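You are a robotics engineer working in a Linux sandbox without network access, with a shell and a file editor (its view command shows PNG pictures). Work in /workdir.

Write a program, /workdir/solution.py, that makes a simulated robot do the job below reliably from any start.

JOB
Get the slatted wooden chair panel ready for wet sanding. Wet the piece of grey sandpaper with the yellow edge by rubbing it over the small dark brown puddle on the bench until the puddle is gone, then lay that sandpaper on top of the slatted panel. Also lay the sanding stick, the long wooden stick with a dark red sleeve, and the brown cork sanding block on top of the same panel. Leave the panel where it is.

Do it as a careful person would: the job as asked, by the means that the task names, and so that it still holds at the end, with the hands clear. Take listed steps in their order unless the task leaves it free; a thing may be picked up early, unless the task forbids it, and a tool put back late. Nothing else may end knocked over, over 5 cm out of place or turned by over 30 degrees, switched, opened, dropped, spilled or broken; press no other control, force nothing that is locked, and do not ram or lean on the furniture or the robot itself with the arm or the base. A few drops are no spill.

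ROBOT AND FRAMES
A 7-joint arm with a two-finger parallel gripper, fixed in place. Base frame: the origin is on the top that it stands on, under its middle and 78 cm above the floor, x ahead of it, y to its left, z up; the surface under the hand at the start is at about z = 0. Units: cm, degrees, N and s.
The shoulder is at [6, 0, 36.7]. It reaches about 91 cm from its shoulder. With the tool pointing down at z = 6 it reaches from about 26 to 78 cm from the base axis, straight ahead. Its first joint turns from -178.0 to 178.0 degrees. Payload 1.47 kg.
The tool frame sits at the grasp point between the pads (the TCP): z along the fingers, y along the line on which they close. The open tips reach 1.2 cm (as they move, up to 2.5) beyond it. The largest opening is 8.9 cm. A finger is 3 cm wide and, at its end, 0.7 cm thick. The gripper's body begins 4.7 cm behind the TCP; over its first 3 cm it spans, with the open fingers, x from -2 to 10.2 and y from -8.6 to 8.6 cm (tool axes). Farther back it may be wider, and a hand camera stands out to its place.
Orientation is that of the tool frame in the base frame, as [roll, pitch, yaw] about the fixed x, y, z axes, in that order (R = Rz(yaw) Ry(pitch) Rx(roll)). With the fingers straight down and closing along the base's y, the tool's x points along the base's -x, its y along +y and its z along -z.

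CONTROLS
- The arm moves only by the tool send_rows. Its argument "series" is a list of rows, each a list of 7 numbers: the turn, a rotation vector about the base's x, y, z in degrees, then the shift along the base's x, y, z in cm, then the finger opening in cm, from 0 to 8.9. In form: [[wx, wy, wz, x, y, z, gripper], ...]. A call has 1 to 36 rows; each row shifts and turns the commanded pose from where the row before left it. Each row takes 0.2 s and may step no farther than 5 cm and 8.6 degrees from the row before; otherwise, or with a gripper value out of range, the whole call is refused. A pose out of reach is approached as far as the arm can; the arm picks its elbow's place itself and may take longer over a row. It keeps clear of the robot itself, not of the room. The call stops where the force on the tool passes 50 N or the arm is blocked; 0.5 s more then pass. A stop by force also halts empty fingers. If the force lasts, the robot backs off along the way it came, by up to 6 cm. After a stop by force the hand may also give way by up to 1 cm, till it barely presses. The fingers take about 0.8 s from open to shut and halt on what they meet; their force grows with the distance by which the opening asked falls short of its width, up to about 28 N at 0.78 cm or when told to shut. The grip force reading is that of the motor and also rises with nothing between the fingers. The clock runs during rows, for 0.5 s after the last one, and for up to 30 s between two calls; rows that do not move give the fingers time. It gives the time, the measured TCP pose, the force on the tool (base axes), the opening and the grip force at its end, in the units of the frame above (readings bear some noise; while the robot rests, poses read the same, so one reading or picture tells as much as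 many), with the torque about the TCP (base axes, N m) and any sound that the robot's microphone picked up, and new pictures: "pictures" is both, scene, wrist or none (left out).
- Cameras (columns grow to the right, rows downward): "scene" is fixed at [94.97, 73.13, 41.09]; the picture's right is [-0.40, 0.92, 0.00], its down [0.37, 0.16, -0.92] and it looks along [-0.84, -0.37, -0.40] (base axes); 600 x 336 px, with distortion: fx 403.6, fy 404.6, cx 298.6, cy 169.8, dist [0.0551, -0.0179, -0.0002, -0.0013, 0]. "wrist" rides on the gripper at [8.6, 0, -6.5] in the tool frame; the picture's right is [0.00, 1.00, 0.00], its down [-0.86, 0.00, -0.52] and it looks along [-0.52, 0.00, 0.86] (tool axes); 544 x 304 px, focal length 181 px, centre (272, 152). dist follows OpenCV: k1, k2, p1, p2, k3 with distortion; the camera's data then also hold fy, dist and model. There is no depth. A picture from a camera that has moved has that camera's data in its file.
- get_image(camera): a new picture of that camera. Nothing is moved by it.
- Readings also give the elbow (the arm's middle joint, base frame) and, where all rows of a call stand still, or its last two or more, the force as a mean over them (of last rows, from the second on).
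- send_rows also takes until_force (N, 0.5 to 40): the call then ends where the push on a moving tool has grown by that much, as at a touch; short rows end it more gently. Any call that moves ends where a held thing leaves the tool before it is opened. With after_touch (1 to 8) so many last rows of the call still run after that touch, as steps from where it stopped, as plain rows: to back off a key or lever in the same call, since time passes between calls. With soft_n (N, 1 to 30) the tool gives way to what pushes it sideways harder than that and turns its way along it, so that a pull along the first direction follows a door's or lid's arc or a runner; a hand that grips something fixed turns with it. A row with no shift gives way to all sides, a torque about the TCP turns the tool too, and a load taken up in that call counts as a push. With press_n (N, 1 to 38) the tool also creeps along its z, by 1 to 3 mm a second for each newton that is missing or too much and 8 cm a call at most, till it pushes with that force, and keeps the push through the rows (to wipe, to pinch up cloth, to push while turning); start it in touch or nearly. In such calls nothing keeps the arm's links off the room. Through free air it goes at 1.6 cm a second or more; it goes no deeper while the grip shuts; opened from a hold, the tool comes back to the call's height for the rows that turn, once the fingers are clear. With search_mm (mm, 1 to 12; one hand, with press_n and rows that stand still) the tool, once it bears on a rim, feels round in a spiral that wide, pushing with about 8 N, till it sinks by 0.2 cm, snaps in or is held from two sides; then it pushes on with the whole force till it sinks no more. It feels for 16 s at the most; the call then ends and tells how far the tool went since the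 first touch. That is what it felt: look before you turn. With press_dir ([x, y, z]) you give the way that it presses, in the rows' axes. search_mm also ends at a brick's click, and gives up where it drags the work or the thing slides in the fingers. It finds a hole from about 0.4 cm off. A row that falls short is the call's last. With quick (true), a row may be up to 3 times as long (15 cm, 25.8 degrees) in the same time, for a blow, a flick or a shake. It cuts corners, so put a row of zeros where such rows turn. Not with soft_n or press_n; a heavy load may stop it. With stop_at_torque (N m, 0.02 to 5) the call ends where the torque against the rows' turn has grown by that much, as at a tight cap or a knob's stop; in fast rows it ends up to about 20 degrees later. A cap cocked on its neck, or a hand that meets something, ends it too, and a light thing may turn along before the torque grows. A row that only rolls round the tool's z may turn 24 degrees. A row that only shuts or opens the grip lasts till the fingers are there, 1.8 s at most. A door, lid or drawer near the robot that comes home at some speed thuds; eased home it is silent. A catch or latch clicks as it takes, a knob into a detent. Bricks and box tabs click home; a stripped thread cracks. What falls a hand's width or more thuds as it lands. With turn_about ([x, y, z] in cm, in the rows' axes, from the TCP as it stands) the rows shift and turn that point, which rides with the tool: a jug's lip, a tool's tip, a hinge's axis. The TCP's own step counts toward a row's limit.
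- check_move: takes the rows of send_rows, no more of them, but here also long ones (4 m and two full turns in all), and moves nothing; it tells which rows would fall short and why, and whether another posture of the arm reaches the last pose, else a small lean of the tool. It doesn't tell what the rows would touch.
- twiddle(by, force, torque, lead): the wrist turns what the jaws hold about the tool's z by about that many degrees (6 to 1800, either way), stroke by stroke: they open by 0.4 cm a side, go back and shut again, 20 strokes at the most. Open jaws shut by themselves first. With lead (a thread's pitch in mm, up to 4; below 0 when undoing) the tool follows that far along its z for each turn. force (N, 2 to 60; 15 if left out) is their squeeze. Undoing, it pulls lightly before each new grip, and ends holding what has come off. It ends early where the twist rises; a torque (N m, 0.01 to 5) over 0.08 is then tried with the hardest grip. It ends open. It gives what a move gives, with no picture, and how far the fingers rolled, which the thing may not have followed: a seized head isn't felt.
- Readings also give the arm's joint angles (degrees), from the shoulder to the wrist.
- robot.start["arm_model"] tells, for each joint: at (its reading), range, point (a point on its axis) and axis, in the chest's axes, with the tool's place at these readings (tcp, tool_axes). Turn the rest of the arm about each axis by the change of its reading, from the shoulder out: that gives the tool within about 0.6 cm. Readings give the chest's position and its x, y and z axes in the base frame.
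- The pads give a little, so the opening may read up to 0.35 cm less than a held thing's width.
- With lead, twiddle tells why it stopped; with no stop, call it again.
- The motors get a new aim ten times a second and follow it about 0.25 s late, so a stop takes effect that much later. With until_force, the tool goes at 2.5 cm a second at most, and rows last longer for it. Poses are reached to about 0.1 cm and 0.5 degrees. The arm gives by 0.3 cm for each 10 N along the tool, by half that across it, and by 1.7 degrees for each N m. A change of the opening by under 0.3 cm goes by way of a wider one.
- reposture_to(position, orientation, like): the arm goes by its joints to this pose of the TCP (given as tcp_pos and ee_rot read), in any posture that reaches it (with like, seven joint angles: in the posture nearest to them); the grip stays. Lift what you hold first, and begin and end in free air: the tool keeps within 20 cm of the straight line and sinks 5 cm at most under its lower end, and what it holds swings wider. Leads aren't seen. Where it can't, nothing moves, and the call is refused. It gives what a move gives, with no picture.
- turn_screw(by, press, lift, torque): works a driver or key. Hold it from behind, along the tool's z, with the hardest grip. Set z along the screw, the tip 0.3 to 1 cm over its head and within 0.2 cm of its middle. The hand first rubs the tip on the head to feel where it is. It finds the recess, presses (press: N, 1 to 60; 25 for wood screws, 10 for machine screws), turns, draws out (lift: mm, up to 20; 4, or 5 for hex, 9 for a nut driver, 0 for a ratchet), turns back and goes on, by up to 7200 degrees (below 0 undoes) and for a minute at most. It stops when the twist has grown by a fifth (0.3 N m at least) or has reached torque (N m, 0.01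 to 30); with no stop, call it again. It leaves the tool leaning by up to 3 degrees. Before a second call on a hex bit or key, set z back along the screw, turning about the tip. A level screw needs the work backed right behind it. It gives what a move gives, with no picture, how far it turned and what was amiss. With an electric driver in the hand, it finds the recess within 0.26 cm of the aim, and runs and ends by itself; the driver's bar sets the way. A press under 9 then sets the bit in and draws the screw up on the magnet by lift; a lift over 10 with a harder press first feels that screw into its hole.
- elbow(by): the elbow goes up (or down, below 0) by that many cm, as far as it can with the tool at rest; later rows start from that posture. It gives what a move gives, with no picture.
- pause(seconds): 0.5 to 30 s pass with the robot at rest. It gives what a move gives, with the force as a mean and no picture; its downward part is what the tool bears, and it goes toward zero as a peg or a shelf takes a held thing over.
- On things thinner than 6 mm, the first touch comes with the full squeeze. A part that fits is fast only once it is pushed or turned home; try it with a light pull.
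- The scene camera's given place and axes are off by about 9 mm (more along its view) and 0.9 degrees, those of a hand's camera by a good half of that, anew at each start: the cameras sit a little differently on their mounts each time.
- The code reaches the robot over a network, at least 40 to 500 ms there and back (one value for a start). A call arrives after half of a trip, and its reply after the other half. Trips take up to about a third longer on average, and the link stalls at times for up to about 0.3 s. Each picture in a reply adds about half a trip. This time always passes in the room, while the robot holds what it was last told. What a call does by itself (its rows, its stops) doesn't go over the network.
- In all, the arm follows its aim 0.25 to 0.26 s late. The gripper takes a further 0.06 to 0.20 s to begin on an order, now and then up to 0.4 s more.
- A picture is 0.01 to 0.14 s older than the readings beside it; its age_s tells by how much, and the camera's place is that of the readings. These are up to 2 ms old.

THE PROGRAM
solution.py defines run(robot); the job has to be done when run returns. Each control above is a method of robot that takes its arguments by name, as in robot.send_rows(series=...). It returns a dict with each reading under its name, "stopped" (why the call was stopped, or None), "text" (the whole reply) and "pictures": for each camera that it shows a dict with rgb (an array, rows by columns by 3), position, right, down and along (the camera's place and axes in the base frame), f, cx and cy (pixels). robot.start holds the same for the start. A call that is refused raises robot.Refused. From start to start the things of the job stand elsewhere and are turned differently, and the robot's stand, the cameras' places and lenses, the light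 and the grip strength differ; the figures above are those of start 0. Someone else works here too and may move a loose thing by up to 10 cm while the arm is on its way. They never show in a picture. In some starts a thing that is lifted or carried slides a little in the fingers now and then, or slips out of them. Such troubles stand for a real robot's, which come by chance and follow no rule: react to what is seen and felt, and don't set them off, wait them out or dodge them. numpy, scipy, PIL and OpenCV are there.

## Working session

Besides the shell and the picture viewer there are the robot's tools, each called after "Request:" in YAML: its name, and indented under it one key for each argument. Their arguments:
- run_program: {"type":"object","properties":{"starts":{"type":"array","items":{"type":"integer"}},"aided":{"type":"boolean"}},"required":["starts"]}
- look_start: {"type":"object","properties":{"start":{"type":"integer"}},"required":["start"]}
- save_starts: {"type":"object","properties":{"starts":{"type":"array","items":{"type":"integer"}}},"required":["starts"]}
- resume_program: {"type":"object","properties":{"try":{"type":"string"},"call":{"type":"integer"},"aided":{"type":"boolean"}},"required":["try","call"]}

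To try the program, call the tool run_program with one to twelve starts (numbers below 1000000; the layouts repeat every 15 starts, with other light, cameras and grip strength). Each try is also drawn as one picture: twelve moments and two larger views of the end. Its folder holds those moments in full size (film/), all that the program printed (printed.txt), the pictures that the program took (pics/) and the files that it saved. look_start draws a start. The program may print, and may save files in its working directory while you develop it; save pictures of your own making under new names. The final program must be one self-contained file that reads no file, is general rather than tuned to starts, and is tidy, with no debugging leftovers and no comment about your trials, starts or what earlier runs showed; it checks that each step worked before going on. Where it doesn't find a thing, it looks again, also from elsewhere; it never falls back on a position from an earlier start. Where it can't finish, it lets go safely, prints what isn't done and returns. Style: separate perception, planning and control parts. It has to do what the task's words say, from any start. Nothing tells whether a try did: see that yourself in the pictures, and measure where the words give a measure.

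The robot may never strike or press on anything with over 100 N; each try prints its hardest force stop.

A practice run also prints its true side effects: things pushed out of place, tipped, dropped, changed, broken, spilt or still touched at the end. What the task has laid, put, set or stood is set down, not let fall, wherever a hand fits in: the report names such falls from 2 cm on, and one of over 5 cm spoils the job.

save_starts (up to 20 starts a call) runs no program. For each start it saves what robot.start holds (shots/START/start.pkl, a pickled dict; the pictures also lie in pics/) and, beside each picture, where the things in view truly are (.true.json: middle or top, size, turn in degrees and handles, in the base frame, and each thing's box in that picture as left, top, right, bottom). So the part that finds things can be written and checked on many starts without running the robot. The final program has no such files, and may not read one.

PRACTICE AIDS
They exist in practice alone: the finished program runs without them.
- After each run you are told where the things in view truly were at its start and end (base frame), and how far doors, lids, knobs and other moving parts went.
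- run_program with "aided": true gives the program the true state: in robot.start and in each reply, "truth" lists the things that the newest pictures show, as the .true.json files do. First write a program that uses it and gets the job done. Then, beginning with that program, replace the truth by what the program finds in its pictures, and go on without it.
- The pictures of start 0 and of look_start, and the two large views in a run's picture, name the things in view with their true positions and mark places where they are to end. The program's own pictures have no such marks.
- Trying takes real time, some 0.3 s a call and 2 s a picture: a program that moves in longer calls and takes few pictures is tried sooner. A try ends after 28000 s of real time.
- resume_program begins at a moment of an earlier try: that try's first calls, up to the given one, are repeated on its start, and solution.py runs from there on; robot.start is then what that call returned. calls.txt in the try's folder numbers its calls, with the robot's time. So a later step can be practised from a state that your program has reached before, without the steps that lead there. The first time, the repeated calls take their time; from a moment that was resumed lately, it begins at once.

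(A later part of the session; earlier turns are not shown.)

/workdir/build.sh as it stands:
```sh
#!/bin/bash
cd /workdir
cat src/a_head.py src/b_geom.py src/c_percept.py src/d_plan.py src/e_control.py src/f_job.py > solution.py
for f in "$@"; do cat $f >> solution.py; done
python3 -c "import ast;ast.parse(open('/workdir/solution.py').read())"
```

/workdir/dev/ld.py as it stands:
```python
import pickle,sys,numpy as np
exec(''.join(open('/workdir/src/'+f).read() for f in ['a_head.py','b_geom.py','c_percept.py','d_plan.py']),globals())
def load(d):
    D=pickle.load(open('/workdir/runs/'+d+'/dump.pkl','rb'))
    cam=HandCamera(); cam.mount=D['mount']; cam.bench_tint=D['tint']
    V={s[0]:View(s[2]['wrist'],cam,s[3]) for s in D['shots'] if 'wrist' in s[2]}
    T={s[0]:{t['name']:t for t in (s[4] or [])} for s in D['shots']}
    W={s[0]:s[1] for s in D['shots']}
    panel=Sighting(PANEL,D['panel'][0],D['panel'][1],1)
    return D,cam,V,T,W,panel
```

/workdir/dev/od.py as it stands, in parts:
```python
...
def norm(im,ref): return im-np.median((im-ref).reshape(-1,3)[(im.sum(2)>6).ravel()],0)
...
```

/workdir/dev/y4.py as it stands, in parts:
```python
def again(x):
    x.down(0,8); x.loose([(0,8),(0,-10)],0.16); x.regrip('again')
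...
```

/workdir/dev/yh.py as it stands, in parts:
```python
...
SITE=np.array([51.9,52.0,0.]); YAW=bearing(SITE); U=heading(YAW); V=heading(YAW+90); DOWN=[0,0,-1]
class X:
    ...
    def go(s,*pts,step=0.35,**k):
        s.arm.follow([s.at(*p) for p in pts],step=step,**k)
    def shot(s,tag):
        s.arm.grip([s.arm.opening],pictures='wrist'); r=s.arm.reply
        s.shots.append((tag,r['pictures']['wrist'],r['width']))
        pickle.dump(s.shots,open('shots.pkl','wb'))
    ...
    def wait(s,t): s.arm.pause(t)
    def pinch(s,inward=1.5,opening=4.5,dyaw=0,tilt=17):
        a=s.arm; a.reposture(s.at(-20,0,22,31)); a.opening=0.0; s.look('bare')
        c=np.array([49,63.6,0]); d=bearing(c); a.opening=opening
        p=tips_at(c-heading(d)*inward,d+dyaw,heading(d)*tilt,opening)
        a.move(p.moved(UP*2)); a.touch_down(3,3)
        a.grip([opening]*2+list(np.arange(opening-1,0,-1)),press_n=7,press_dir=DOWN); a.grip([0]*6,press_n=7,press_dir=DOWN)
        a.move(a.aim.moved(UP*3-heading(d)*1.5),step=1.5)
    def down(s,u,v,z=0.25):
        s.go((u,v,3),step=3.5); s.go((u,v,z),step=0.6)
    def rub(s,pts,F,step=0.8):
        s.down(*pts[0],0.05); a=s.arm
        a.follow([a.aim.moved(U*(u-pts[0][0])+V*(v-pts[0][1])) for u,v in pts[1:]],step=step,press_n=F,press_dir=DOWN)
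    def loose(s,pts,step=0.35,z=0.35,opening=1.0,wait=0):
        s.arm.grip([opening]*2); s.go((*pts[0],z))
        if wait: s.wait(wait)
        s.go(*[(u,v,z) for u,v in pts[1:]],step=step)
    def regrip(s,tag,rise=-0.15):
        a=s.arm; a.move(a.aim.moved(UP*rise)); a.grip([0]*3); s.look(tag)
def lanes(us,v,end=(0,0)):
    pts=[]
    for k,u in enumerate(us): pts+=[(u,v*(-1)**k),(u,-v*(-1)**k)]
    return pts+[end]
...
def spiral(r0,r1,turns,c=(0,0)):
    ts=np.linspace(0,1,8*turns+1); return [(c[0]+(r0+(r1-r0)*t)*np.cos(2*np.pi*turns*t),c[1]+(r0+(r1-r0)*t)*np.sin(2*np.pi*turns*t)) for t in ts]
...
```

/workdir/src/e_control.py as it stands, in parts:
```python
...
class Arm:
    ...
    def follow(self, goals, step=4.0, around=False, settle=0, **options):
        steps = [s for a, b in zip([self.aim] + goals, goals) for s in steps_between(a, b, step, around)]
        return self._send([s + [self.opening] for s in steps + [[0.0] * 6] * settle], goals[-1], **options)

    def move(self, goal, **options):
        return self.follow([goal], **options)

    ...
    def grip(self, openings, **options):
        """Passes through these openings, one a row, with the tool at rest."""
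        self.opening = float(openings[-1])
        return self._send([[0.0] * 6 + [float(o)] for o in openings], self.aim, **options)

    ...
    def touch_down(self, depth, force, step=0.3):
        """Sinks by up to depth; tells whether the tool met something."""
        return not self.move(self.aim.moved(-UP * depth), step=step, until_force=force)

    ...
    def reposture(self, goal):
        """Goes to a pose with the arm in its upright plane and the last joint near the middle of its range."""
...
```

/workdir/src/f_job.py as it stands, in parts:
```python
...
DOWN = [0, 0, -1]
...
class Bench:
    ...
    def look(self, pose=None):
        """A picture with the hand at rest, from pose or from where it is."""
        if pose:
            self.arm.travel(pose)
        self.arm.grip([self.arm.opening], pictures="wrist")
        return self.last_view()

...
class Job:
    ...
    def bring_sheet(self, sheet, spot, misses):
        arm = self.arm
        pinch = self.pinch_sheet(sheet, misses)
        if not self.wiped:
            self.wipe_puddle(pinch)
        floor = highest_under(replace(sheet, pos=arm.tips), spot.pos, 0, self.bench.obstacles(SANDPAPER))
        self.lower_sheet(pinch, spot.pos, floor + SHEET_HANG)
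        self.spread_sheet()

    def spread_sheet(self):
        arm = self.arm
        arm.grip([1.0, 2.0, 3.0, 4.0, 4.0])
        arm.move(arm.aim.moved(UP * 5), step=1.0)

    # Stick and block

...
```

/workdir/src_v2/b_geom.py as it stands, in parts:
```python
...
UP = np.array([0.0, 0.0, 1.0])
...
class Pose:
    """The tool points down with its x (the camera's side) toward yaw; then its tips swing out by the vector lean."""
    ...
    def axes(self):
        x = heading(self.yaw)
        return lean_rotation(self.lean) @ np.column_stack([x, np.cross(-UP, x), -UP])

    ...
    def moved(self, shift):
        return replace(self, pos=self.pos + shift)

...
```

View /workdir/tmp/a.png

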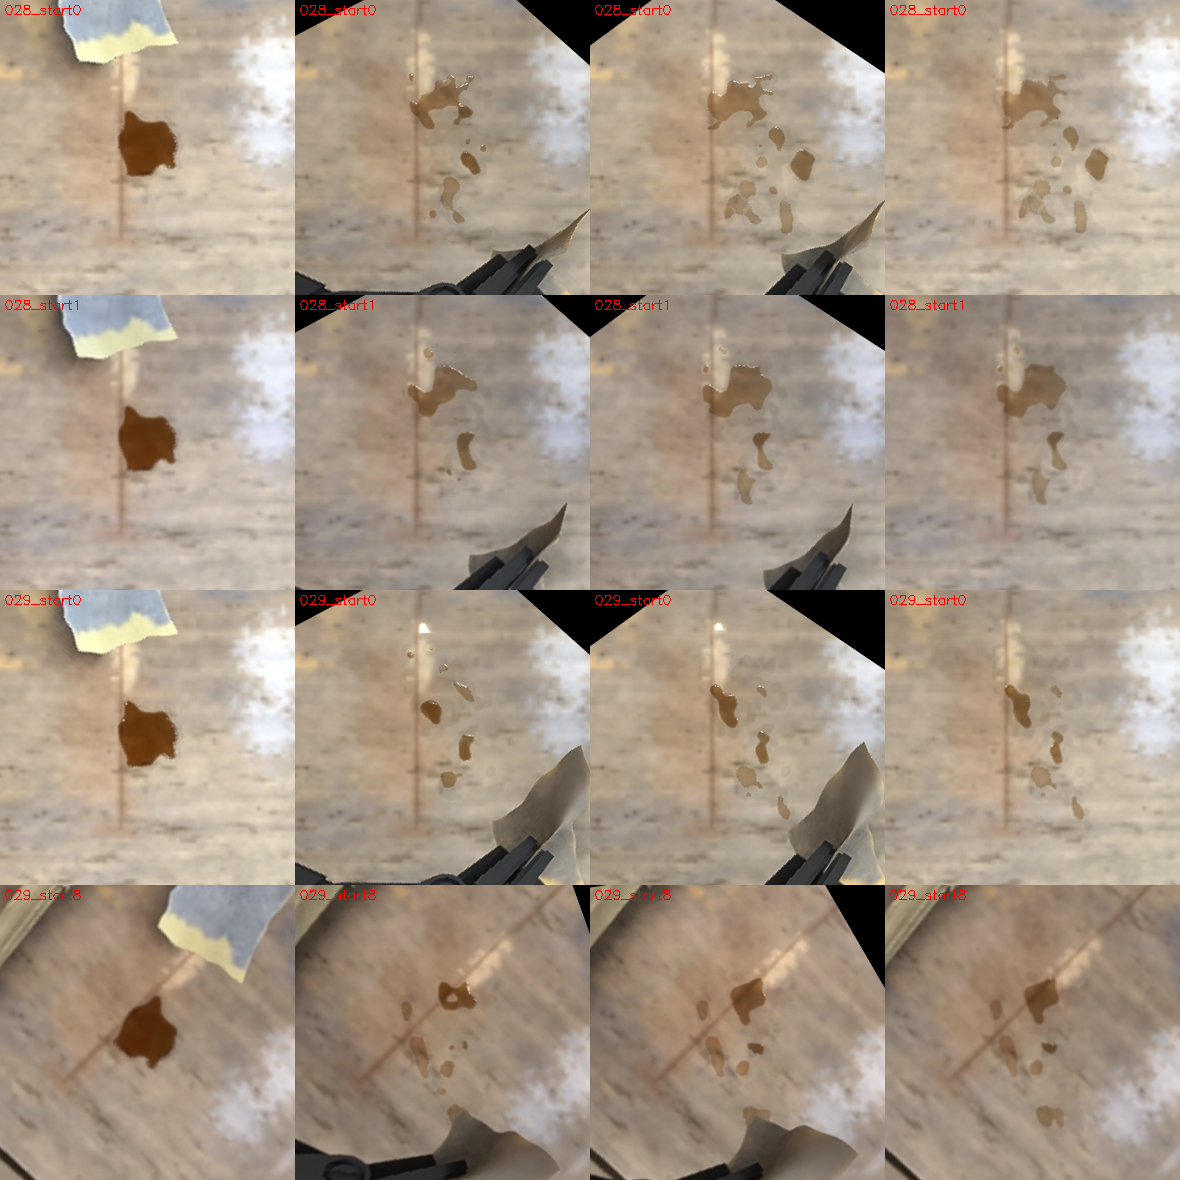

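```bash
cd /workdir && for f in dev/base.py dev/e[3-9].py dev/e1[0-4].py dev/od.py dev/ya.py; do echo "== $f"; cat $f; done | cut -c1-200
```

```text
== dev/base.py
import numpy as np, cv2, pickle, json
from scipy.spatial.transform import Rotation as Rot

def rpy(a): return Rot.from_euler('xyz', a, degrees=True).as_matrix()
def tool_R(xaz, tilt=0., taz=0.):
    """tool pointing down, x axis at azimuth xaz; then leaned so that the tip points toward taz"""
    c,s=np.cos(np.radians(xaz)),np.sin(np.radians(xaz))
    R=np.array([[c,s,0],[s,-c,0],[0,0,-1.]]).T
    ax=np.array([np.sin(np.radians(taz)),-np.cos(np.radians(taz)),0])
    return Rot.from_rotvec(ax*np.radians(tilt)).as_matrix()@R
def az(p): return np.degrees(np.arctan2(p[1],p[0]-6))
def unit(a): return np.array([np.cos(np.radians(a)),np.sin(np.radians(a)),0])
class Arm:
    def __init__(s,robot):
        s.r=robot; s.last=robot.start; s.g=8.9 if robot.start['width']>8.5 else 0.; s.log=[]
    @property
    def p(s): return np.array(s.last['tcp_pos'])
    @property
    def R(s): return rpy(s.last['ee_rot'])
    def send(s,rows,tag='',**k):
        s.last=s.r.send_rows(series=[[float(x) for x in r] for r in rows],**k); l=s.last
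        s.log.append(' '.join(map(str,(tag,'t',l['time_s'],'p',l['tcp_pos'],'r',l['ee_rot'],'F',l['contact_force'],'w',l['width'],'gf',l['grip_force'],'stop',str(l['stopped'])[:30],'q',l['joint angles
        open('log.txt','w').write('\n'.join(s.log))
        return l
    def rows(s,p,R=None,step=4.5,rstep=8.):
        d=np.array(p)-s.p
        w=np.zeros(3) if R is None else Rot.from_matrix(R@s.R.T).as_rotvec(degrees=True)
        n=int(max(1,np.ceil(np.linalg.norm(d)/step),np.ceil(np.linalg.norm(w)/rstep)))
        return [list(w/n)+list(d/n)+[s.g]]*n
    def go(s,p,R=None,g=None,step=4.5,tag='go',**k):
        if g is not None: s.g=g
        rows=s.rows(p,R,step)
        while len(rows)>36:
            s.send(rows[:36]); rows=rows[36:]
        return s.send(rows,tag,**k)
    def grip(s,g,n=1,**k):
        s.g=g
        return s.send([[0]*6+[g]]*n,'grip',**k)
    def truth(s,name):
        for t in s.last.get('truth',[]) if isinstance(s.last.get('truth'),list) else s.last['truth']['things']:
            if name in t['name']: return t
def pix2plane(pic,uv,z=0.):
    d=np.array(pic['along'])+np.array(pic['right'])*(uv[0]-pic['cx'])/pic['f']+np.array(pic['down'])*(uv[1]-pic['cy'])/pic['f']
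    o=np.array(pic['position']); return o+d*(z-o[2])/d[2]
def tipdepth(w):
    return 1.2-4.204+np.sqrt(5.5**2-(3.5465-(8.9-w)/2)**2)
def tcp_for(pt,R,w):
    """TCP that puts the lowest finger corner at pt"""
    sx=-np.sign(R[2,0]) if abs(R[2,0])>0.03 else 0
    return np.array(pt)-R[:,2]*tipdepth(w)-R[:,0]*1.5*sx

def path_rows(pts,g,step):
    rows=[]
    for p,q in zip(pts[:-1],pts[1:]):
        d=np.array(q)-p; n=int(np.ceil(np.linalg.norm(d)/step-1e-6))
        if n: rows+=[[0,0,0]+list(d/n)+[g]]*n
    return rows
== dev/e3.py
def path_rows(pts,g,step):
    rows=[]
    for p,q in zip(pts[:-1],pts[1:]):
        d=np.array(q)-p; n=int(np.ceil(np.linalg.norm(d)/step-1e-6))
        if n: rows+=[[0,0,0]+list(d/n)+[g]]*n
    return rows
def run(robot):
    a=Arm(robot); a.g=0
    pud=np.array([51.8,52.0,0])
    z=az(pud); u=unit(z); v=unit(z+90)
    R=tool_R(z,10,z)
    view=pud-u*9+[0,0,14]
    a.go(view,tool_R(z,25,z),pictures='both')
    for k in range(3):
        e1,e2=(u,v) if k%2==0 else (v,u)
        pts=[np.zeros(3)]
        for i,o in enumerate(np.linspace(-3,3,5)):
            s=1 if i%2 else -1
            pts+=[e1*o+e2*3.5*s,e1*o-e2*3.5*s]
        pts.append(np.zeros(3))
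        a.go(tcp_for(pud+[0,0,2],R,0),R)
        a.go(tcp_for(pud+[0,0,-1],R,0),R,step=0.3,until_force=3)
        rows=path_rows(pts,0,1.2)
        for i in range(0,len(rows),30):
            a.send(rows[i:i+30],press_n=5,press_dir=[0,0,-1])
        a.go(a.p+[0,0,5])
        a.go(view,tool_R(z,25,z),pictures='both')
        print(a.truth('sandpaper'))
    R=tool_R(z)
    a.go([24,45,12],R)
    a.go(tcp_for([24,45,4.5],R,0),R)
    a.go(tcp_for([24,45,2],R,0),R,step=0.3,until_force=2,pictures='both')
    a.send([[0]*6+[g] for g in [0,1,2,3,4,4.5,4.5]],press_n=2,pictures='both'); a.g=4.5
    a.go(a.p+[0,0,10],pictures='both')
    print(a.truth('sandpaper'))
== dev/e4.py
def run(robot):
    a=Arm(robot); a.g=0
    pud=np.array([51.8,52.0,0])
    z=az(pud); u=unit(z); v=unit(z+90)
    R=tool_R(z,10,z)
    view=pud-u*9+[0,0,14]
    a.go(view,tool_R(z,25,z),pictures='scene')
    for k in range(4):
        e1,e2=(u,v) if k%2==0 else (v,u)
        pts=[np.zeros(3)]
        for i,o in enumerate(np.linspace(-3,3,5)):
            s=1 if i%2 else -1
            pts+=[e1*o+e2*3.5*s,e1*o-e2*3.5*s]
        pts.append(np.zeros(3))
        a.go(tcp_for(pud+[0,0,2],R,0),R)
        a.go(tcp_for(pud+[0,0,0.55],R,0),R,step=0.3)
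        rows=path_rows(pts,0,1.2)
        for i in range(0,len(rows),30):
            a.send(rows[i:i+30])
            print(a.p,a.last['contact_force'])
        a.go(a.p+[0,0,5])
        a.go(view,tool_R(z,25,z),pictures='both')
== dev/e5.py
def run(robot):
    a=Arm(robot); a.g=0
    sp=np.array([49,63.6,0]); pud=np.array([51.8,52.0,0])
    z=az(pud); u=unit(z); v=unit(z+90)
    R=tool_R(z,12,z)
    a.go(tcp_for(sp+[0,0,2],R,0),R,pictures='both')
    a.go(tcp_for(sp+[0,0,-1],R,0),R,step=0.3,until_force=2)
    P=dict(press_n=3,press_dir=[0,0,-1])
    off=sp-pud
    for k in range(3):
        circ=[np.array([np.cos(t),np.sin(t),0])*2 for t in np.linspace(0,4*np.pi,17)]
        rows=path_rows([off,np.zeros(3)],0,0.8)
        a.send(rows,pictures='wrist',**P)
        a.send(path_rows([np.zeros(3)]+circ+[np.zeros(3)],0,1.),**P) if 0 else None
        rows=path_rows([np.zeros(3)]+circ+[np.zeros(3)],0,1.6)
        a.send(rows,pictures='wrist',**P)
        off=np.array([-3,11.,0])
        a.send(path_rows([np.zeros(3),off],0,0.8),pictures='both',**P)
        print(a.truth('grey sandpaper'))
    a.go(a.p+[-10,-3,12],pictures='scene')
    for k in range(3):
        robot.pause(seconds=20); robot.get_image(camera='scene')
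== dev/e6.py
def run(robot):
    a=Arm(robot); a.g=0
    pud=np.array([51.8,52.0,0])
    z=az(pud); u=unit(z); v=unit(z+90)
    R=tool_R(z,10,z)
    view=pud-u*9+[0,0,14]
    def look():
        a.go(a.p+[0,0,4]); a.go(view,R,pictures='scene')
    def blot(p,h,wait):
        a.go(tcp_for(p+[0,0,2],R,0),R)
        a.go(tcp_for(p+[0,0,-1],R,0),R,step=0.3,until_force=2)
        print(a.p,a.last['contact_force'])
        if h: a.go(a.p+[0,0,h])
        robot.pause(seconds=wait)
    blot(pud,0,1); look()
    blot(pud,0,10); look()
    blot(pud+v*2,0,5); look()
    blot(pud-v*2,0,5); look()
    blot(pud-u*2,0,5); look()
    blot(pud+u*2,0,5); look()
    dry=pud+[1,6,0]
    blot(dry,0,1); a.send([[0]*7]*25,press_n=8,press_dir=[0,0,-1]); look()
    dry=pud+[0,-6,0]
    blot(dry,0,1); a.send(path_rows(np.array([[0,0,0],[3,0,0],[-3,0,0],[3,0,0],[0,0,0.]]),0,1),press_n=3,press_dir=[0,0,-1]); look()
== dev/e7.py
def run(robot):
    a=Arm(robot); a.g=0
    pud=np.array([51.8,52.0,0])
    z=az(pud); u=unit(z); v=unit(z+90)
    R=tool_R(z,0,z)
    view=pud-u*9+[0,0,14]
    def look():
        a.go(a.p+[0,0,4]); a.go(view,R,pictures='scene')
    def down(p):
        a.go(tcp_for(p+[0,0,1.5],R,0),R)
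        a.go(tcp_for(p+[0,0,-1],R,0),R,step=0.3,until_force=2)
        print(a.p,a.last['contact_force'])
    c=pud+[0.5,-1,0]
    down(c)
    circ=[np.array([np.cos(t),np.sin(t),0])*2.5 for t in np.linspace(0,4*np.pi,17)]
    a.send([[0]*7]*3,press_n=18,press_dir=[0,0,-1])
    a.send(path_rows([np.zeros(3)]+circ+[np.zeros(3)],0,2),press_n=18,press_dir=[0,0,-1])
    print(a.p,a.last['contact_force'])
    look()
    # far end of the sheet on the residue
    R0=R
    R=tool_R(z,-25,z)
    down(c-u*5); robot.pause(seconds=3)
    a.send(path_rows([np.zeros(3),v*2,-v*2,np.zeros(3)],0,0.5),press_n=3,press_dir=[0,0,-1],pictures='wrist')
    R=R0; look()
    down(c)
    a.send([[0]*6+[g] for g in [0,1,2,3,4,5,6,6]],press_n=3,pictures='wrist'); a.g=6
    a.go(a.p+[0,0,3],pictures='wrist')
    robot.pause(seconds=10)
    a.g=3
    a.go(a.p+[0,0,-3.5],step=0.3,until_force=2)
    a.send([[0]*6+[g] for g in [3,3,2,1,0,0,0]],press_n=6,pictures='wrist'); a.g=0
    look()
== dev/e8.py
def run(robot):
    a=Arm(robot)
    sp=np.array([49,63.6,0]); pud=np.array([51.8,52.0,0])
    z=az(sp); u=unit(z); v=unit(z+90)
    R=tool_R(z,15,z); W=2.4
    a.go(tcp_for(sp-u*1.5+[0,0,2],R,W),R,g=W,pictures='both')
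    a.go(tcp_for(sp-u*1.5+[0,0,-1],R,W),R,step=0.3,until_force=3)
    a.send([[0]*6+[W]]*2+[[0]*6+[g] for g in [1.6,0.8,0,0,0]],press_n=6,press_dir=[0,0,-1]); a.g=0
    print(a.last['width'])
    a.go(a.p+[0,0,4],pictures='wrist')
    print(a.truth('grey sandpaper'))
    z=az(pud); R=tool_R(z,5,z); view=pud-u*9+[0,0,14]
    def look():
        a.go(a.p+[0,0,4]); a.go(view,R,pictures='both')
    def down(p):
        a.go(tcp_for(p+[0,0,1.5],R,0),R)
        a.go(tcp_for(p+[0,0,-1],R,0),R,step=0.3,until_force=2)
    for k in range(3):
        ts=np.linspace(0,6*np.pi,25)
        sp_=[np.array([np.cos(t),np.sin(t),0])*(4.0-3.5*t/ts[-1]) for t in ts]
        down(pud+sp_[0])
        rows=path_rows(sp_,0,0.9)
        for i in range(0,len(rows),36): a.send(rows[i:i+36],press_n=3,press_dir=[0,0,-1])
        look()
    print(a.truth('grey sandpaper'))
    down(pud)
    a.go(a.p+[0,0,0.2])
    a.grip(3,2); a.go(a.p+[0,0,3],pictures='wrist')
    print(a.truth('grey sandpaper'))
    robot.pause(seconds=10)
    a.g=4.5
    a.go(a.p+[0,0,-3.5],step=0.3,until_force=2)
    a.send([[0]*6+[g] for g in [4.5,4.5,3.5,2.5,1.5,0.5,0,0]],press_n=6,pictures='wrist'); a.g=0
    look()
== dev/e9.py
def run(robot):
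    a=Arm(robot); a.g=0
    pud=np.array([51.8,52.0,0])
    z=az(pud); R=tool_R(z,3,z); u=unit(z); v=unit(z+90); view=pud-u*9+[0,0,14]
    def look():
        a.go(a.p+[0,0,4]); a.go(view,R,pictures='both')
    def down(p):
        a.go(tcp_for(p+[0,0,1.5],R,0),R)
        a.go(tcp_for(p+[0,0,-1],R,0),R,step=0.3,until_force=2)
    def spiral(r0,r1,turns,step,F,g=0):
        ts=np.linspace(0,2*turns*np.pi,8*turns+1)
        sp_=[np.array([np.cos(t),np.sin(t),0])*(r0+(r1-r0)*t/ts[-1]) for t in ts]
        down(pud+sp_[0])
        rows=path_rows(sp_,g,step)
        for i in range(0,len(rows),36): a.send(rows[i:i+36],press_n=F,press_dir=[0,0,-1])
    spiral(4.5,0.5,3,0.7,3); look()
    spiral(4.5,0.5,2,0.9,3); look()
    down(pud)
    a.grip(1.2,2); robot.pause(seconds=5)
    a.send(path_rows([np.zeros(3),v*2,-v*2,np.zeros(3)],1.2,0.3),pictures='wrist')
    robot.pause(seconds=5)
    a.go(a.p+[0,0,1.5],pictures='wrist')
    print(a.truth('grey sandpaper'))
    a.grip(0,2)
    look()
    # long outward strokes
    for k in range(2):
        for ang in ([0,180] if k else [90,270]):
            d=unit(ang)
            down(pud-d*4)
            a.send(path_rows([-d*4,d*8],0,1.5),press_n=4,press_dir=[0,0,-1]); a.go(a.p+[0,0,2])
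        look()
== dev/e10.py
def run(robot):
    a=Arm(robot); a.g=0
    pud=np.array([51.8,52.0,0])
    z=az([49,63.6]); R=tool_R(z,15,z); u=unit(z); v=unit(z+90); view=pud-u*9+[0,0,14]
    def look():
        a.go(a.p+[0,0,4]); a.go(view,R,pictures='both'); print('look',a.truth('grey sandpaper')['centre'],a.last['width'],a.last['grip_force'])
    def down(p):
        a.go(tcp_for(p+[0,0,1.5],R,0),R)
        a.go(tcp_for(p+[0,0,-1],R,0),R,step=0.3,until_force=1.5)
    down(pud)
    a.go(a.p+[0,0,0.1])
    for g in [0.6,0.4,0.3,0.2,0.12]:
        a.grip(1.2,1); a.grip(g,2)
        a.go(a.p+[0,0,1.5],pictures='wrist')
        t=a.truth('grey sandpaper'); print(g,a.last['width'],a.last['grip_force'],t['centre'])
        if t['centre'][2]>1.1: break
        a.go(a.p+[0,0,-1.5],step=0.5)
    G=a.g
    look()
    for k in range(3):
        e1,e2=(u,v) if k%2==0 else (v,u)
        pts=[np.zeros(3)]
        for i,o in enumerate(np.linspace(-2,2,3)):
            s=1 if i%2 else -1
            pts+=[e1*o+e2*2.5*s,e1*o-e2*2.5*s]
        pts.append(np.zeros(3))
        down(pud); a.go(a.p+[0,0,0.05])
        rows=path_rows(pts,G,0.5)
        for i in range(0,len(rows),36):
            a.send(rows[i:i+36]); print(a.p,a.last['contact_force'])
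        look()
== dev/e11.py
def run(robot):
    a=Arm(robot); a.g=0
    pud=np.array([51.8,52.0,0])
    z=az([49,63.6]); R=tool_R(z,15,z); u=unit(z); v=unit(z+90); view=pud-u*9+[0,0,14]
    def down(p):
        a.go(tcp_for(p+[0,0,1.5],R,0),R)
        a.go(tcp_for(p+[0,0,-1],R,0),R,step=0.3,until_force=1.5)
    def slide(pts,step):
        rows=path_rows([np.zeros(3)]+pts,a.g,step)
        for i in range(0,len(rows),36): a.send(rows[i:i+36])
        print(a.p,a.last['contact_force'])
    down(pud)
    a.grip(1.0,2); a.go(a.p+[0,0,0.3]); p0=a.p
    robot.pause(seconds=5)
    slide([v*3,-v*3,v*0],0.3); robot.pause(seconds=5)
    slide([v*13],0.6)
    a.grip(1.0,1,pictures='both'); print(a.truth('grey sandpaper')['centre'])
    slide([-v*17],0.4); robot.pause(seconds=3)
    slide([v*17],0.3)
    a.grip(1.0,1,pictures='both'); print(a.truth('grey sandpaper')['centre'])
    a.grip(0,2); robot.pause(seconds=3)
    a.go(a.p+[0,0,3],pictures='both'); robot.pause(seconds=10)
    a.go(a.p+[-5,0,6],pictures='both'); print(a.truth('grey sandpaper')['centre'])
== dev/e12.py
def run(robot):
    a=Arm(robot); a.g=0
    pud=np.array([51.8,52.0,0])
    z=az([49,63.6]); R=tool_R(z,15,z); u=unit(z); v=unit(z+90); view=pud-u*9+[0,0,14]
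    def down(p):
        a.go(tcp_for(p+[0,0,2],R,0),R)
        a.go(tcp_for(p+[0,0,-1],R,0),R,step=0.3,until_force=1.5)
    def slide(pts,step,**k):
        rows=path_rows([np.zeros(3)]+pts,a.g,step)
        for i in range(0,len(rows),36): a.send(rows[i:i+36],**k)
        print(a.p,a.last['contact_force'])
    def look():
        a.grip(0,1); a.go(a.p+[0,0,4]); a.go(view,R,pictures='both')
    b1=np.array([49.8,53.8,0]); b2=np.array([50.8,47.9,0])
    down(b1+v*1.5); a.grip(1.0,1); a.go(a.p+[0,0,0.3]); robot.pause(seconds=6); slide([-v*3],0.15); robot.pause(seconds=6); look()
    down(b2); a.grip(1.0,1); slide([v*2.5,-v*2.5,v*2.5,-v*2.5,v*0],0.8,press_n=2,press_dir=[0,0,-1]); a.go(a.p+[0,0,0.3]); robot.pause(seconds=4); look()
    down(b1); a.grip(1.0,1); a.go(a.p+[0,0,0.3]); slide([v*3,-v*3]*4+[v*0],1.5); look()
== dev/e13.py
import pickle
class Arm:
    def __init__(s,robot):
        s.robot=robot; s.reply=robot.start; s.aim=Pose.from_reading(s.reply); s.opening=8.9; s.shots=[]
    def go(s,goal,pictures=None):
        a=s.aim
        def mid(t):
            pos=polar(bearing(a.pos)+t*wrap(bearing(goal.pos)-bearing(a.pos)),radius(a.pos)*(1-t)+radius(goal.pos)*t,a.pos[2]*(1-t)+goal.pos[2]*t)
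            return Pose(pos,bearing(pos)+a.twist*(1-t)+goal.twist*t,a.lean*(1-t)+goal.lean*t)
        for n in range(1,200):
            ps=[mid(k/n) for k in range(n+1)]
            rows=[list(Rotation.from_matrix(q.axes@p.axes.T).as_rotvec(degrees=True))+list(q.pos-p.pos)+[s.opening] for p,q in zip(ps,ps[1:])]
            r=np.array(rows)
            if np.linalg.norm(r[:,:3],axis=1).max()<8.3 and np.linalg.norm(r[:,3:6],axis=1).max()<4.8: break
        rows+=[[0]*6+[s.opening]]
        s.reply=s.robot.send_rows(series=[[float(x) for x in r] for r in rows],**({'pictures':pictures} if pictures else {}))
        s.aim=goal
        err=np.linalg.norm(np.array(s.reply['tcp_pos'])-goal.pos)
        if err>0.3 or s.reply['stopped']: print('off',err,s.reply['stopped'],s.reply['joint angles'])
        if err>0.6: s.aim=Pose.from_reading(s.reply)
def run(robot):
    a=Arm(robot)
    T={t['name']:t for t in robot.start['truth']}
    sc=robot.start['pictures']['scene']
    c=sc['position']-sc['along']*sc['position'][2]/sc['along'][2]
    az=bearing(c); print('centre',c.round(),round(az),robot.start['joint angles'])
    az=55
    p=Pose(polar(az-35,42,38),az-35,heading(az-35)*31)
    a.reply=robot.reposture_to(position=list(p.pos),orientation=list(Rotation.from_matrix(p.axes).as_euler('xyz',degrees=True)),like=[az-35,-30,0,130,0,20,0])
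    print(a.reply['time_s'],a.reply['joint angles'],a.reply['stopped']); a.aim=Pose.from_reading(a.reply)
    shots=[]
    def shot(tag,pose):
        a.go(pose,'wrist'); shots.append((tag,a.reply['pictures']['wrist'],a.reply['tcp_pos'],a.reply['ee_rot'],a.reply['truth']))
    for d in (-35,0,35): shot('survey',Pose(polar(az+d,42,38),az+d,heading(az+d)*31))
    sp=np.array(T['grey sandpaper']['centre']); b=bearing(sp)
    shot('paper',Pose(polar(b-4,radius(sp)-14,16),b-4,heading(b-4)*31))
    for name,h in (('sanding stick',18),('sanding block',13)):
        t=T[name]; c=np.array(t['centre']); yaw=bearing(c)+wrap(t['yaw']-bearing(c),180)
        shot(name,Pose(c+UP*h,yaw))
        if name=='sanding block': print(robot.check_move(series=[[0,0,0,0,0,-h,8.9]])['text'])
    pickle.dump((shots,T,robot.start['pictures']),open('shots.pkl','wb'))
== dev/e14.py
def lean_to_reach(point, opening, margin=1.0):
    out=heading(bearing(point))
    for tilt in range(0,46):
        pose=tips_at(point,bearing(point),out*tilt,opening); x,_,z=pose.axes.T
        if np.linalg.norm(pose.pos-24.7*z-7.6*x-SHOULDER)<64.9-margin: break
    return out*tilt
def run(robot):
    a=Arm(robot)
    def T(): return [t for t in a.reply['truth'] if t['name']=='grey sandpaper'][0]
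    sp=np.array(T()['centre']); b=bearing(sp)
    a.reposture(Pose(polar(b,50,30),b,heading(b)*20))
    k=int(abs(robot.start['tcp_pos'][0])*100)
    W,F=PLAN[round(robot.start['tcp_pos'][0],2)]
    pt=at_height(sp-heading(b)*1.5,0); lean=lean_to_reach(pt+UP*1.5,W); 
    a.opening=W
    a.move(tips_at(pt+UP*1.8,b,lean,W),settle=1)
    a.touch_down(3,3); print('W',W,'F',F,'lean',np.linalg.norm(lean).round(),'tips',a.tips.round(2),pt.round(1),a.reply['joint angles'])
    a.grip([W]*2,press_n=F,press_dir=[0,0,-1],pictures='wrist'); print(a.reply['contact_force'])
    a.grip(list(np.arange(W-1,0,-1.))+[0,0,0],press_n=F,press_dir=[0,0,-1],pictures='wrist'); print(a.reply['contact_force'],a.width,a.reply['grip_force'])
    a.move(a.aim.moved(UP*3-heading(b)*2),pictures='wrist'); t=T(); print('width',a.width,t['centre'],t['lies_open'],t['top_z'])
== dev/od.py
import sys; sys.path.insert(0,'/workdir/dev')
from ortho import *
import glob
def get(f,c=(52,52)):
    im=np.log(ortho(load(f),c,9,0.1).astype(float)+2)
    return im
ref_files=sorted(glob.glob('/workdir/runs/004_start0/pics/0[1-4]*_scene.png'))[1:]+sorted(glob.glob('/workdir/runs/003_start0/pics/01[1-7]_scene.png'))
def norm(im,ref): return im-np.median((im-ref).reshape(-1,3)[(im.sum(2)>6).ravel()],0)
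if __name__=='__main__':
    fs=sys.argv[1:]
    r0=get(ref_files[0]); st=np.array([norm(get(f),r0) for f in ref_files+fs])
    ref=np.take_along_axis(st,np.argsort(st.sum(3,keepdims=True),0)[-2][None].repeat(3,3),0)[0]
    out=[]
    for f in fs:
        d=ref-norm(get(f),ref); d=cv2.GaussianBlur(d,(0,0),1)
        m=(d[...,2]>0.16)&(ref.sum(2)>6)&(get(f).sum(2)>6)&(np.hypot(*(np.mgrid[:180,:180]-90))<80)
        print(f,'area %.1f'%(m.sum()*.01),'left %.1f%%'%((d[m].sum(0)@[-1,0,1])*.01/.292),'max',np.percentile(d[m],90,axis=0).round(2) if m.any() else 0)
        o=np.hstack([np.clip(np.exp(get(f))[:,:,::-1],0,255),np.clip(255-d[...,2:]*400,0,255).repeat(3,2)]).astype(np.uint8).copy()
        q=f.split('/'); cv2.putText(o,q[-3][:3]+' '+q[-1][:3],(4,14),0,0.45,(0,0,255),1); out.append(o)
    while len(out)%4: out.append(out[0]*0)
    cv2.imwrite('/workdir/tmp/a.png',np.vstack([np.hstack(out[i:i+4]) for i in range(0,len(out),4)]))
== dev/ya.py
exec(open('/workdir/dev/ld.py').read())
import glob,os,re
def lin(x): 
    x=x/255.; return np.where(x<0.04045,x/12.92,((np.abs(x)+.055)/1.055)**2.4)
cam=HandCamera(); SITE=np.array([51.9,52.0,0.]); C=0.1; YAW=bearing(SITE)
uu,vv=np.meshgrid(np.arange(11,-9,-C),np.arange(12,-12,-C),indexing='ij')
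pts=SITE+heading(YAW)*uu[...,None]+heading(YAW+90)*vv[...,None]
cells=[]
for d in sorted(glob.glob('/workdir/runs/%s_*'%sys.argv[1]),key=lambda d:int(re.findall(r'start(\d+)',d)[0])):
    if not os.path.exists(d+'/shots.pkl'): continue
    S=pickle.load(open(d+'/shots.pkl','rb')); name=open(d+'/variant.txt').read().split()[0]
    Vw=[View(p,cam,w) for t,p,w in S]; L=[np.log(lin(v.sample(v.picture['rgb'],pts))+1e-3).astype(np.float32) for v in Vw]
    w0=L[0][...,0]-L[0][...,2]; pud=(w0-np.median(w0)>1.1)&(np.hypot(uu,vv)<5); full=np.percentile((w0-np.median(w0))[pud],60)
    paper=(pts[...,1]>56.8)&(pts[...,0]<56)&(pts[...,0]>42)
    bad=ndimage.binary_dilation(pud,iterations=4)|paper
    B=cv2.inpaint(np.clip(w0*100+100,0,255).astype(np.uint8),bad.astype(np.uint8),8,cv2.INPAINT_TELEA)/100.-1
    line=name; g0=L[0][...,1]; G0=cv2.inpaint(np.clip(g0*50+250,0,255).astype(np.uint8),bad.astype(np.uint8),8,cv2.INPAINT_TELEA)/50.
    for (t,p,w),v,l in list(zip(S,Vw,L))[1:]:
        M=(v.weight(pts)>0)&(l[...,1]>np.median(l[...,1])-1.6)&(pts[...,0]>39)
        dd=l[...,0]-l[...,2]-B; dd-=np.median(dd[M]); dd=cv2.GaussianBlur(dd,(0,0),0.7)*2.4/full
        dk=G0-l[...,1]; dk-=np.median(dk[M]); m=ndimage.binary_opening((dd>0.28)&(dk>0.27)&M&(uu>-5.5),iterations=1); lab,n=ndimage.label(m); P=[]
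        for j in range(1,n+1):
            top=np.percentile(dd[lab==j],75)
            if top>0.38: P.append((dd[lab==j].sum()*C*C/top*1.08,top))
        pc=[100*sum(a*max(q-c,0) for a,q in P)/(pud.sum()*C*C*(2.4-c)) for c in (0,.3,.45)]
        line+=' | %s w%.2f A%.0f %.0f/%.0f/%.0f'%(t,w,sum(a for a,q in P),*pc)
        im=v.sample(v.picture['rgb'],pts)[...,::-1]; im=(im*170/np.median(im[...,1])).clip(0,255).astype(np.uint8).copy()
        cv2.putText(im,'%s %s %.0f'%(name,t,pc[1]),(4,14),0,0.5,(0,0,255),1); cells.append(im)
    print(line)
n=int(os.environ.get("N",7))
while len(cells)%n: cells.append(cells[0]*0)
cv2.imwrite('/workdir/tmp/a.png',np.vstack([np.hstack(cells[i:i+n]) for i in range(0,len(cells),n)]))
```

```bash
cd /workdir && python3 - <<'E'
p='src/f_job.py'; s=open(p).read()
s=s.replace('''        self.spread_sheet()

    def spread_sheet(self):
        arm = self.arm
        arm.grip([1.0, 2.0, 3.0, 4.0, 4.0])
        arm.move(arm.aim.moved(UP * 5), step=1.0)
''','''        self.spread_sheet()

    def spread_sheet(self):
        """Opens the fingers while they press on the sheet, which draws the fold flat again."""
        arm = self.arm
        arm.grip([0.0] * 3 + list(np.arange(0.5, 5.6, 0.5)) + [5.5] * 2, press_n=5, press_dir=DOWN)
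        arm.move(arm.aim.moved(UP * 5), step=1.0)
''')
open(p,'w').write(s)
E
cat > dev/z1.py <<'E'

S=np.array([6.8,9.85]); DIR=-S/np.linalg.norm(S)
def start(x,opening=0.0):
    a=x.arm; a.reposture(x.at(-20,0,22,31)); a.opening=0.0; x.look('bare')
def drag(x,pts,F,step,opening=0.0):
    a=x.arm; a.opening=opening; x.go((*pts[0],3),step=3.5); a.move(a.aim.moved(-UP*1.5),step=1); a.touch_down(2.5,1.5)
    a.follow([a.aim.moved(U*(u-pts[0][0])+V*(v-pts[0][1])) for u,v in pts[1:]],step=step,press_n=F,press_dir=DOWN)
def lookc(x,tag):
    o=x.arm.opening; x.look(tag)
def std(x):
    x.pinch(); x.rub([(0,0)]+lanes([0,-1.5,1.5],2.5),2); x.loose([(0,0),(0,5)],wait=3); x.go((0,-10,0.35),step=0.12); x.regrip('std')
def A(x):
    start(x); drag(x,[(0,4),(0,-6)],2,0.8); x.look('smear1'); drag(x,[(-4,0),(3,0),(3,-2),(-5,-2)],2,0.8); x.look('smear2'); drag(x,lanes([-3,-1,1,3],6),2,1.5); x.look('smear3'); x.wait(30); x.shot('30s')
def B(x):
    start(x); drag(x,[S+DIR*3,DIR*3],3,3.0); x.look('on'); x.wait(5); x.shot('5s'); x.wait(10); x.shot('15s'); x.wait(30); x.shot('45s'); drag(x,[DIR*3,DIR*15],3,2.0); x.look('off')
def C(x):
    std(x); a=x.arm; x.down(0,-10,0.1); a.grip([0]*3+list(np.arange(0.5,5.6,0.5))+[5.5]*2,press_n=5,press_dir=DOWN)
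    a.move(a.aim.moved(V*20),step=0.3,press_n=2,press_dir=DOWN); x.look('flat1')
    drag(x,[(1,10),(1,-11)],2,0.3,5.5); x.look('flat2')
def D(x):
    start(x); drag(x,[S+DIR*3.5,DIR*16],3,0.15); x.look('trail'); drag(x,[DIR*9,-DIR*15],3,0.15); x.look('back')
def E(x):
    start(x); drag(x,[S+DIR*3.5,DIR*16],3,0.6); x.look('trail.6'); drag(x,[DIR*9,-DIR*15],3,0.6); x.look('back'); drag(x,[-DIR*8,DIR*16],3,0.6); x.look('again')
def F(x):
    std(x); a=x.arm
    for side in (1,-1):
        def at(v,z): return Pose(SITE+U*0.5+V*v+UP*z,YAW,V*35*side+U*3).moved(-Pose(SITE,YAW,V*35*side+U*3).axes[:,2]*2.43)
        a.move(at(5*side,3),step=3); a.move(at(5*side,0.9),step=0.6); a.move(at(-8*side,0.9),step=0.15); x.look('wing')
def G(x):
    start(x); P=np.array([-DIR[1],DIR[0]])
    drag(x,[S,S*0]+[np.array(p) for p in spiral(0.5,4,4)]+[DIR*13],3,0.6); x.look('centre'); drag(x,[DIR*13,-DIR*13],3,0.3); x.look('back')
def H(x):
    start(x); drag(x,[S+DIR*3.5,DIR*4],3,0.6); x.wait(10); P=np.array([-DIR[1],DIR[0]]); a=x.arm
    for d in (P*2,-P*4,P*2+DIR*12): a.move(a.aim.moved(U*d[0]+V*d[1]),step=0.2,press_n=3,press_dir=DOWN)
    x.look('soak')
VARIANTS=[A,B,C,D,E,F,G,H]
E
./build.sh dev/yh.py dev/z1.py; python3 -c "print([15*(24+k) for k in range(8)])"
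```

```text
[360, 375, 390, 405, 420, 435, 450, 465]
```

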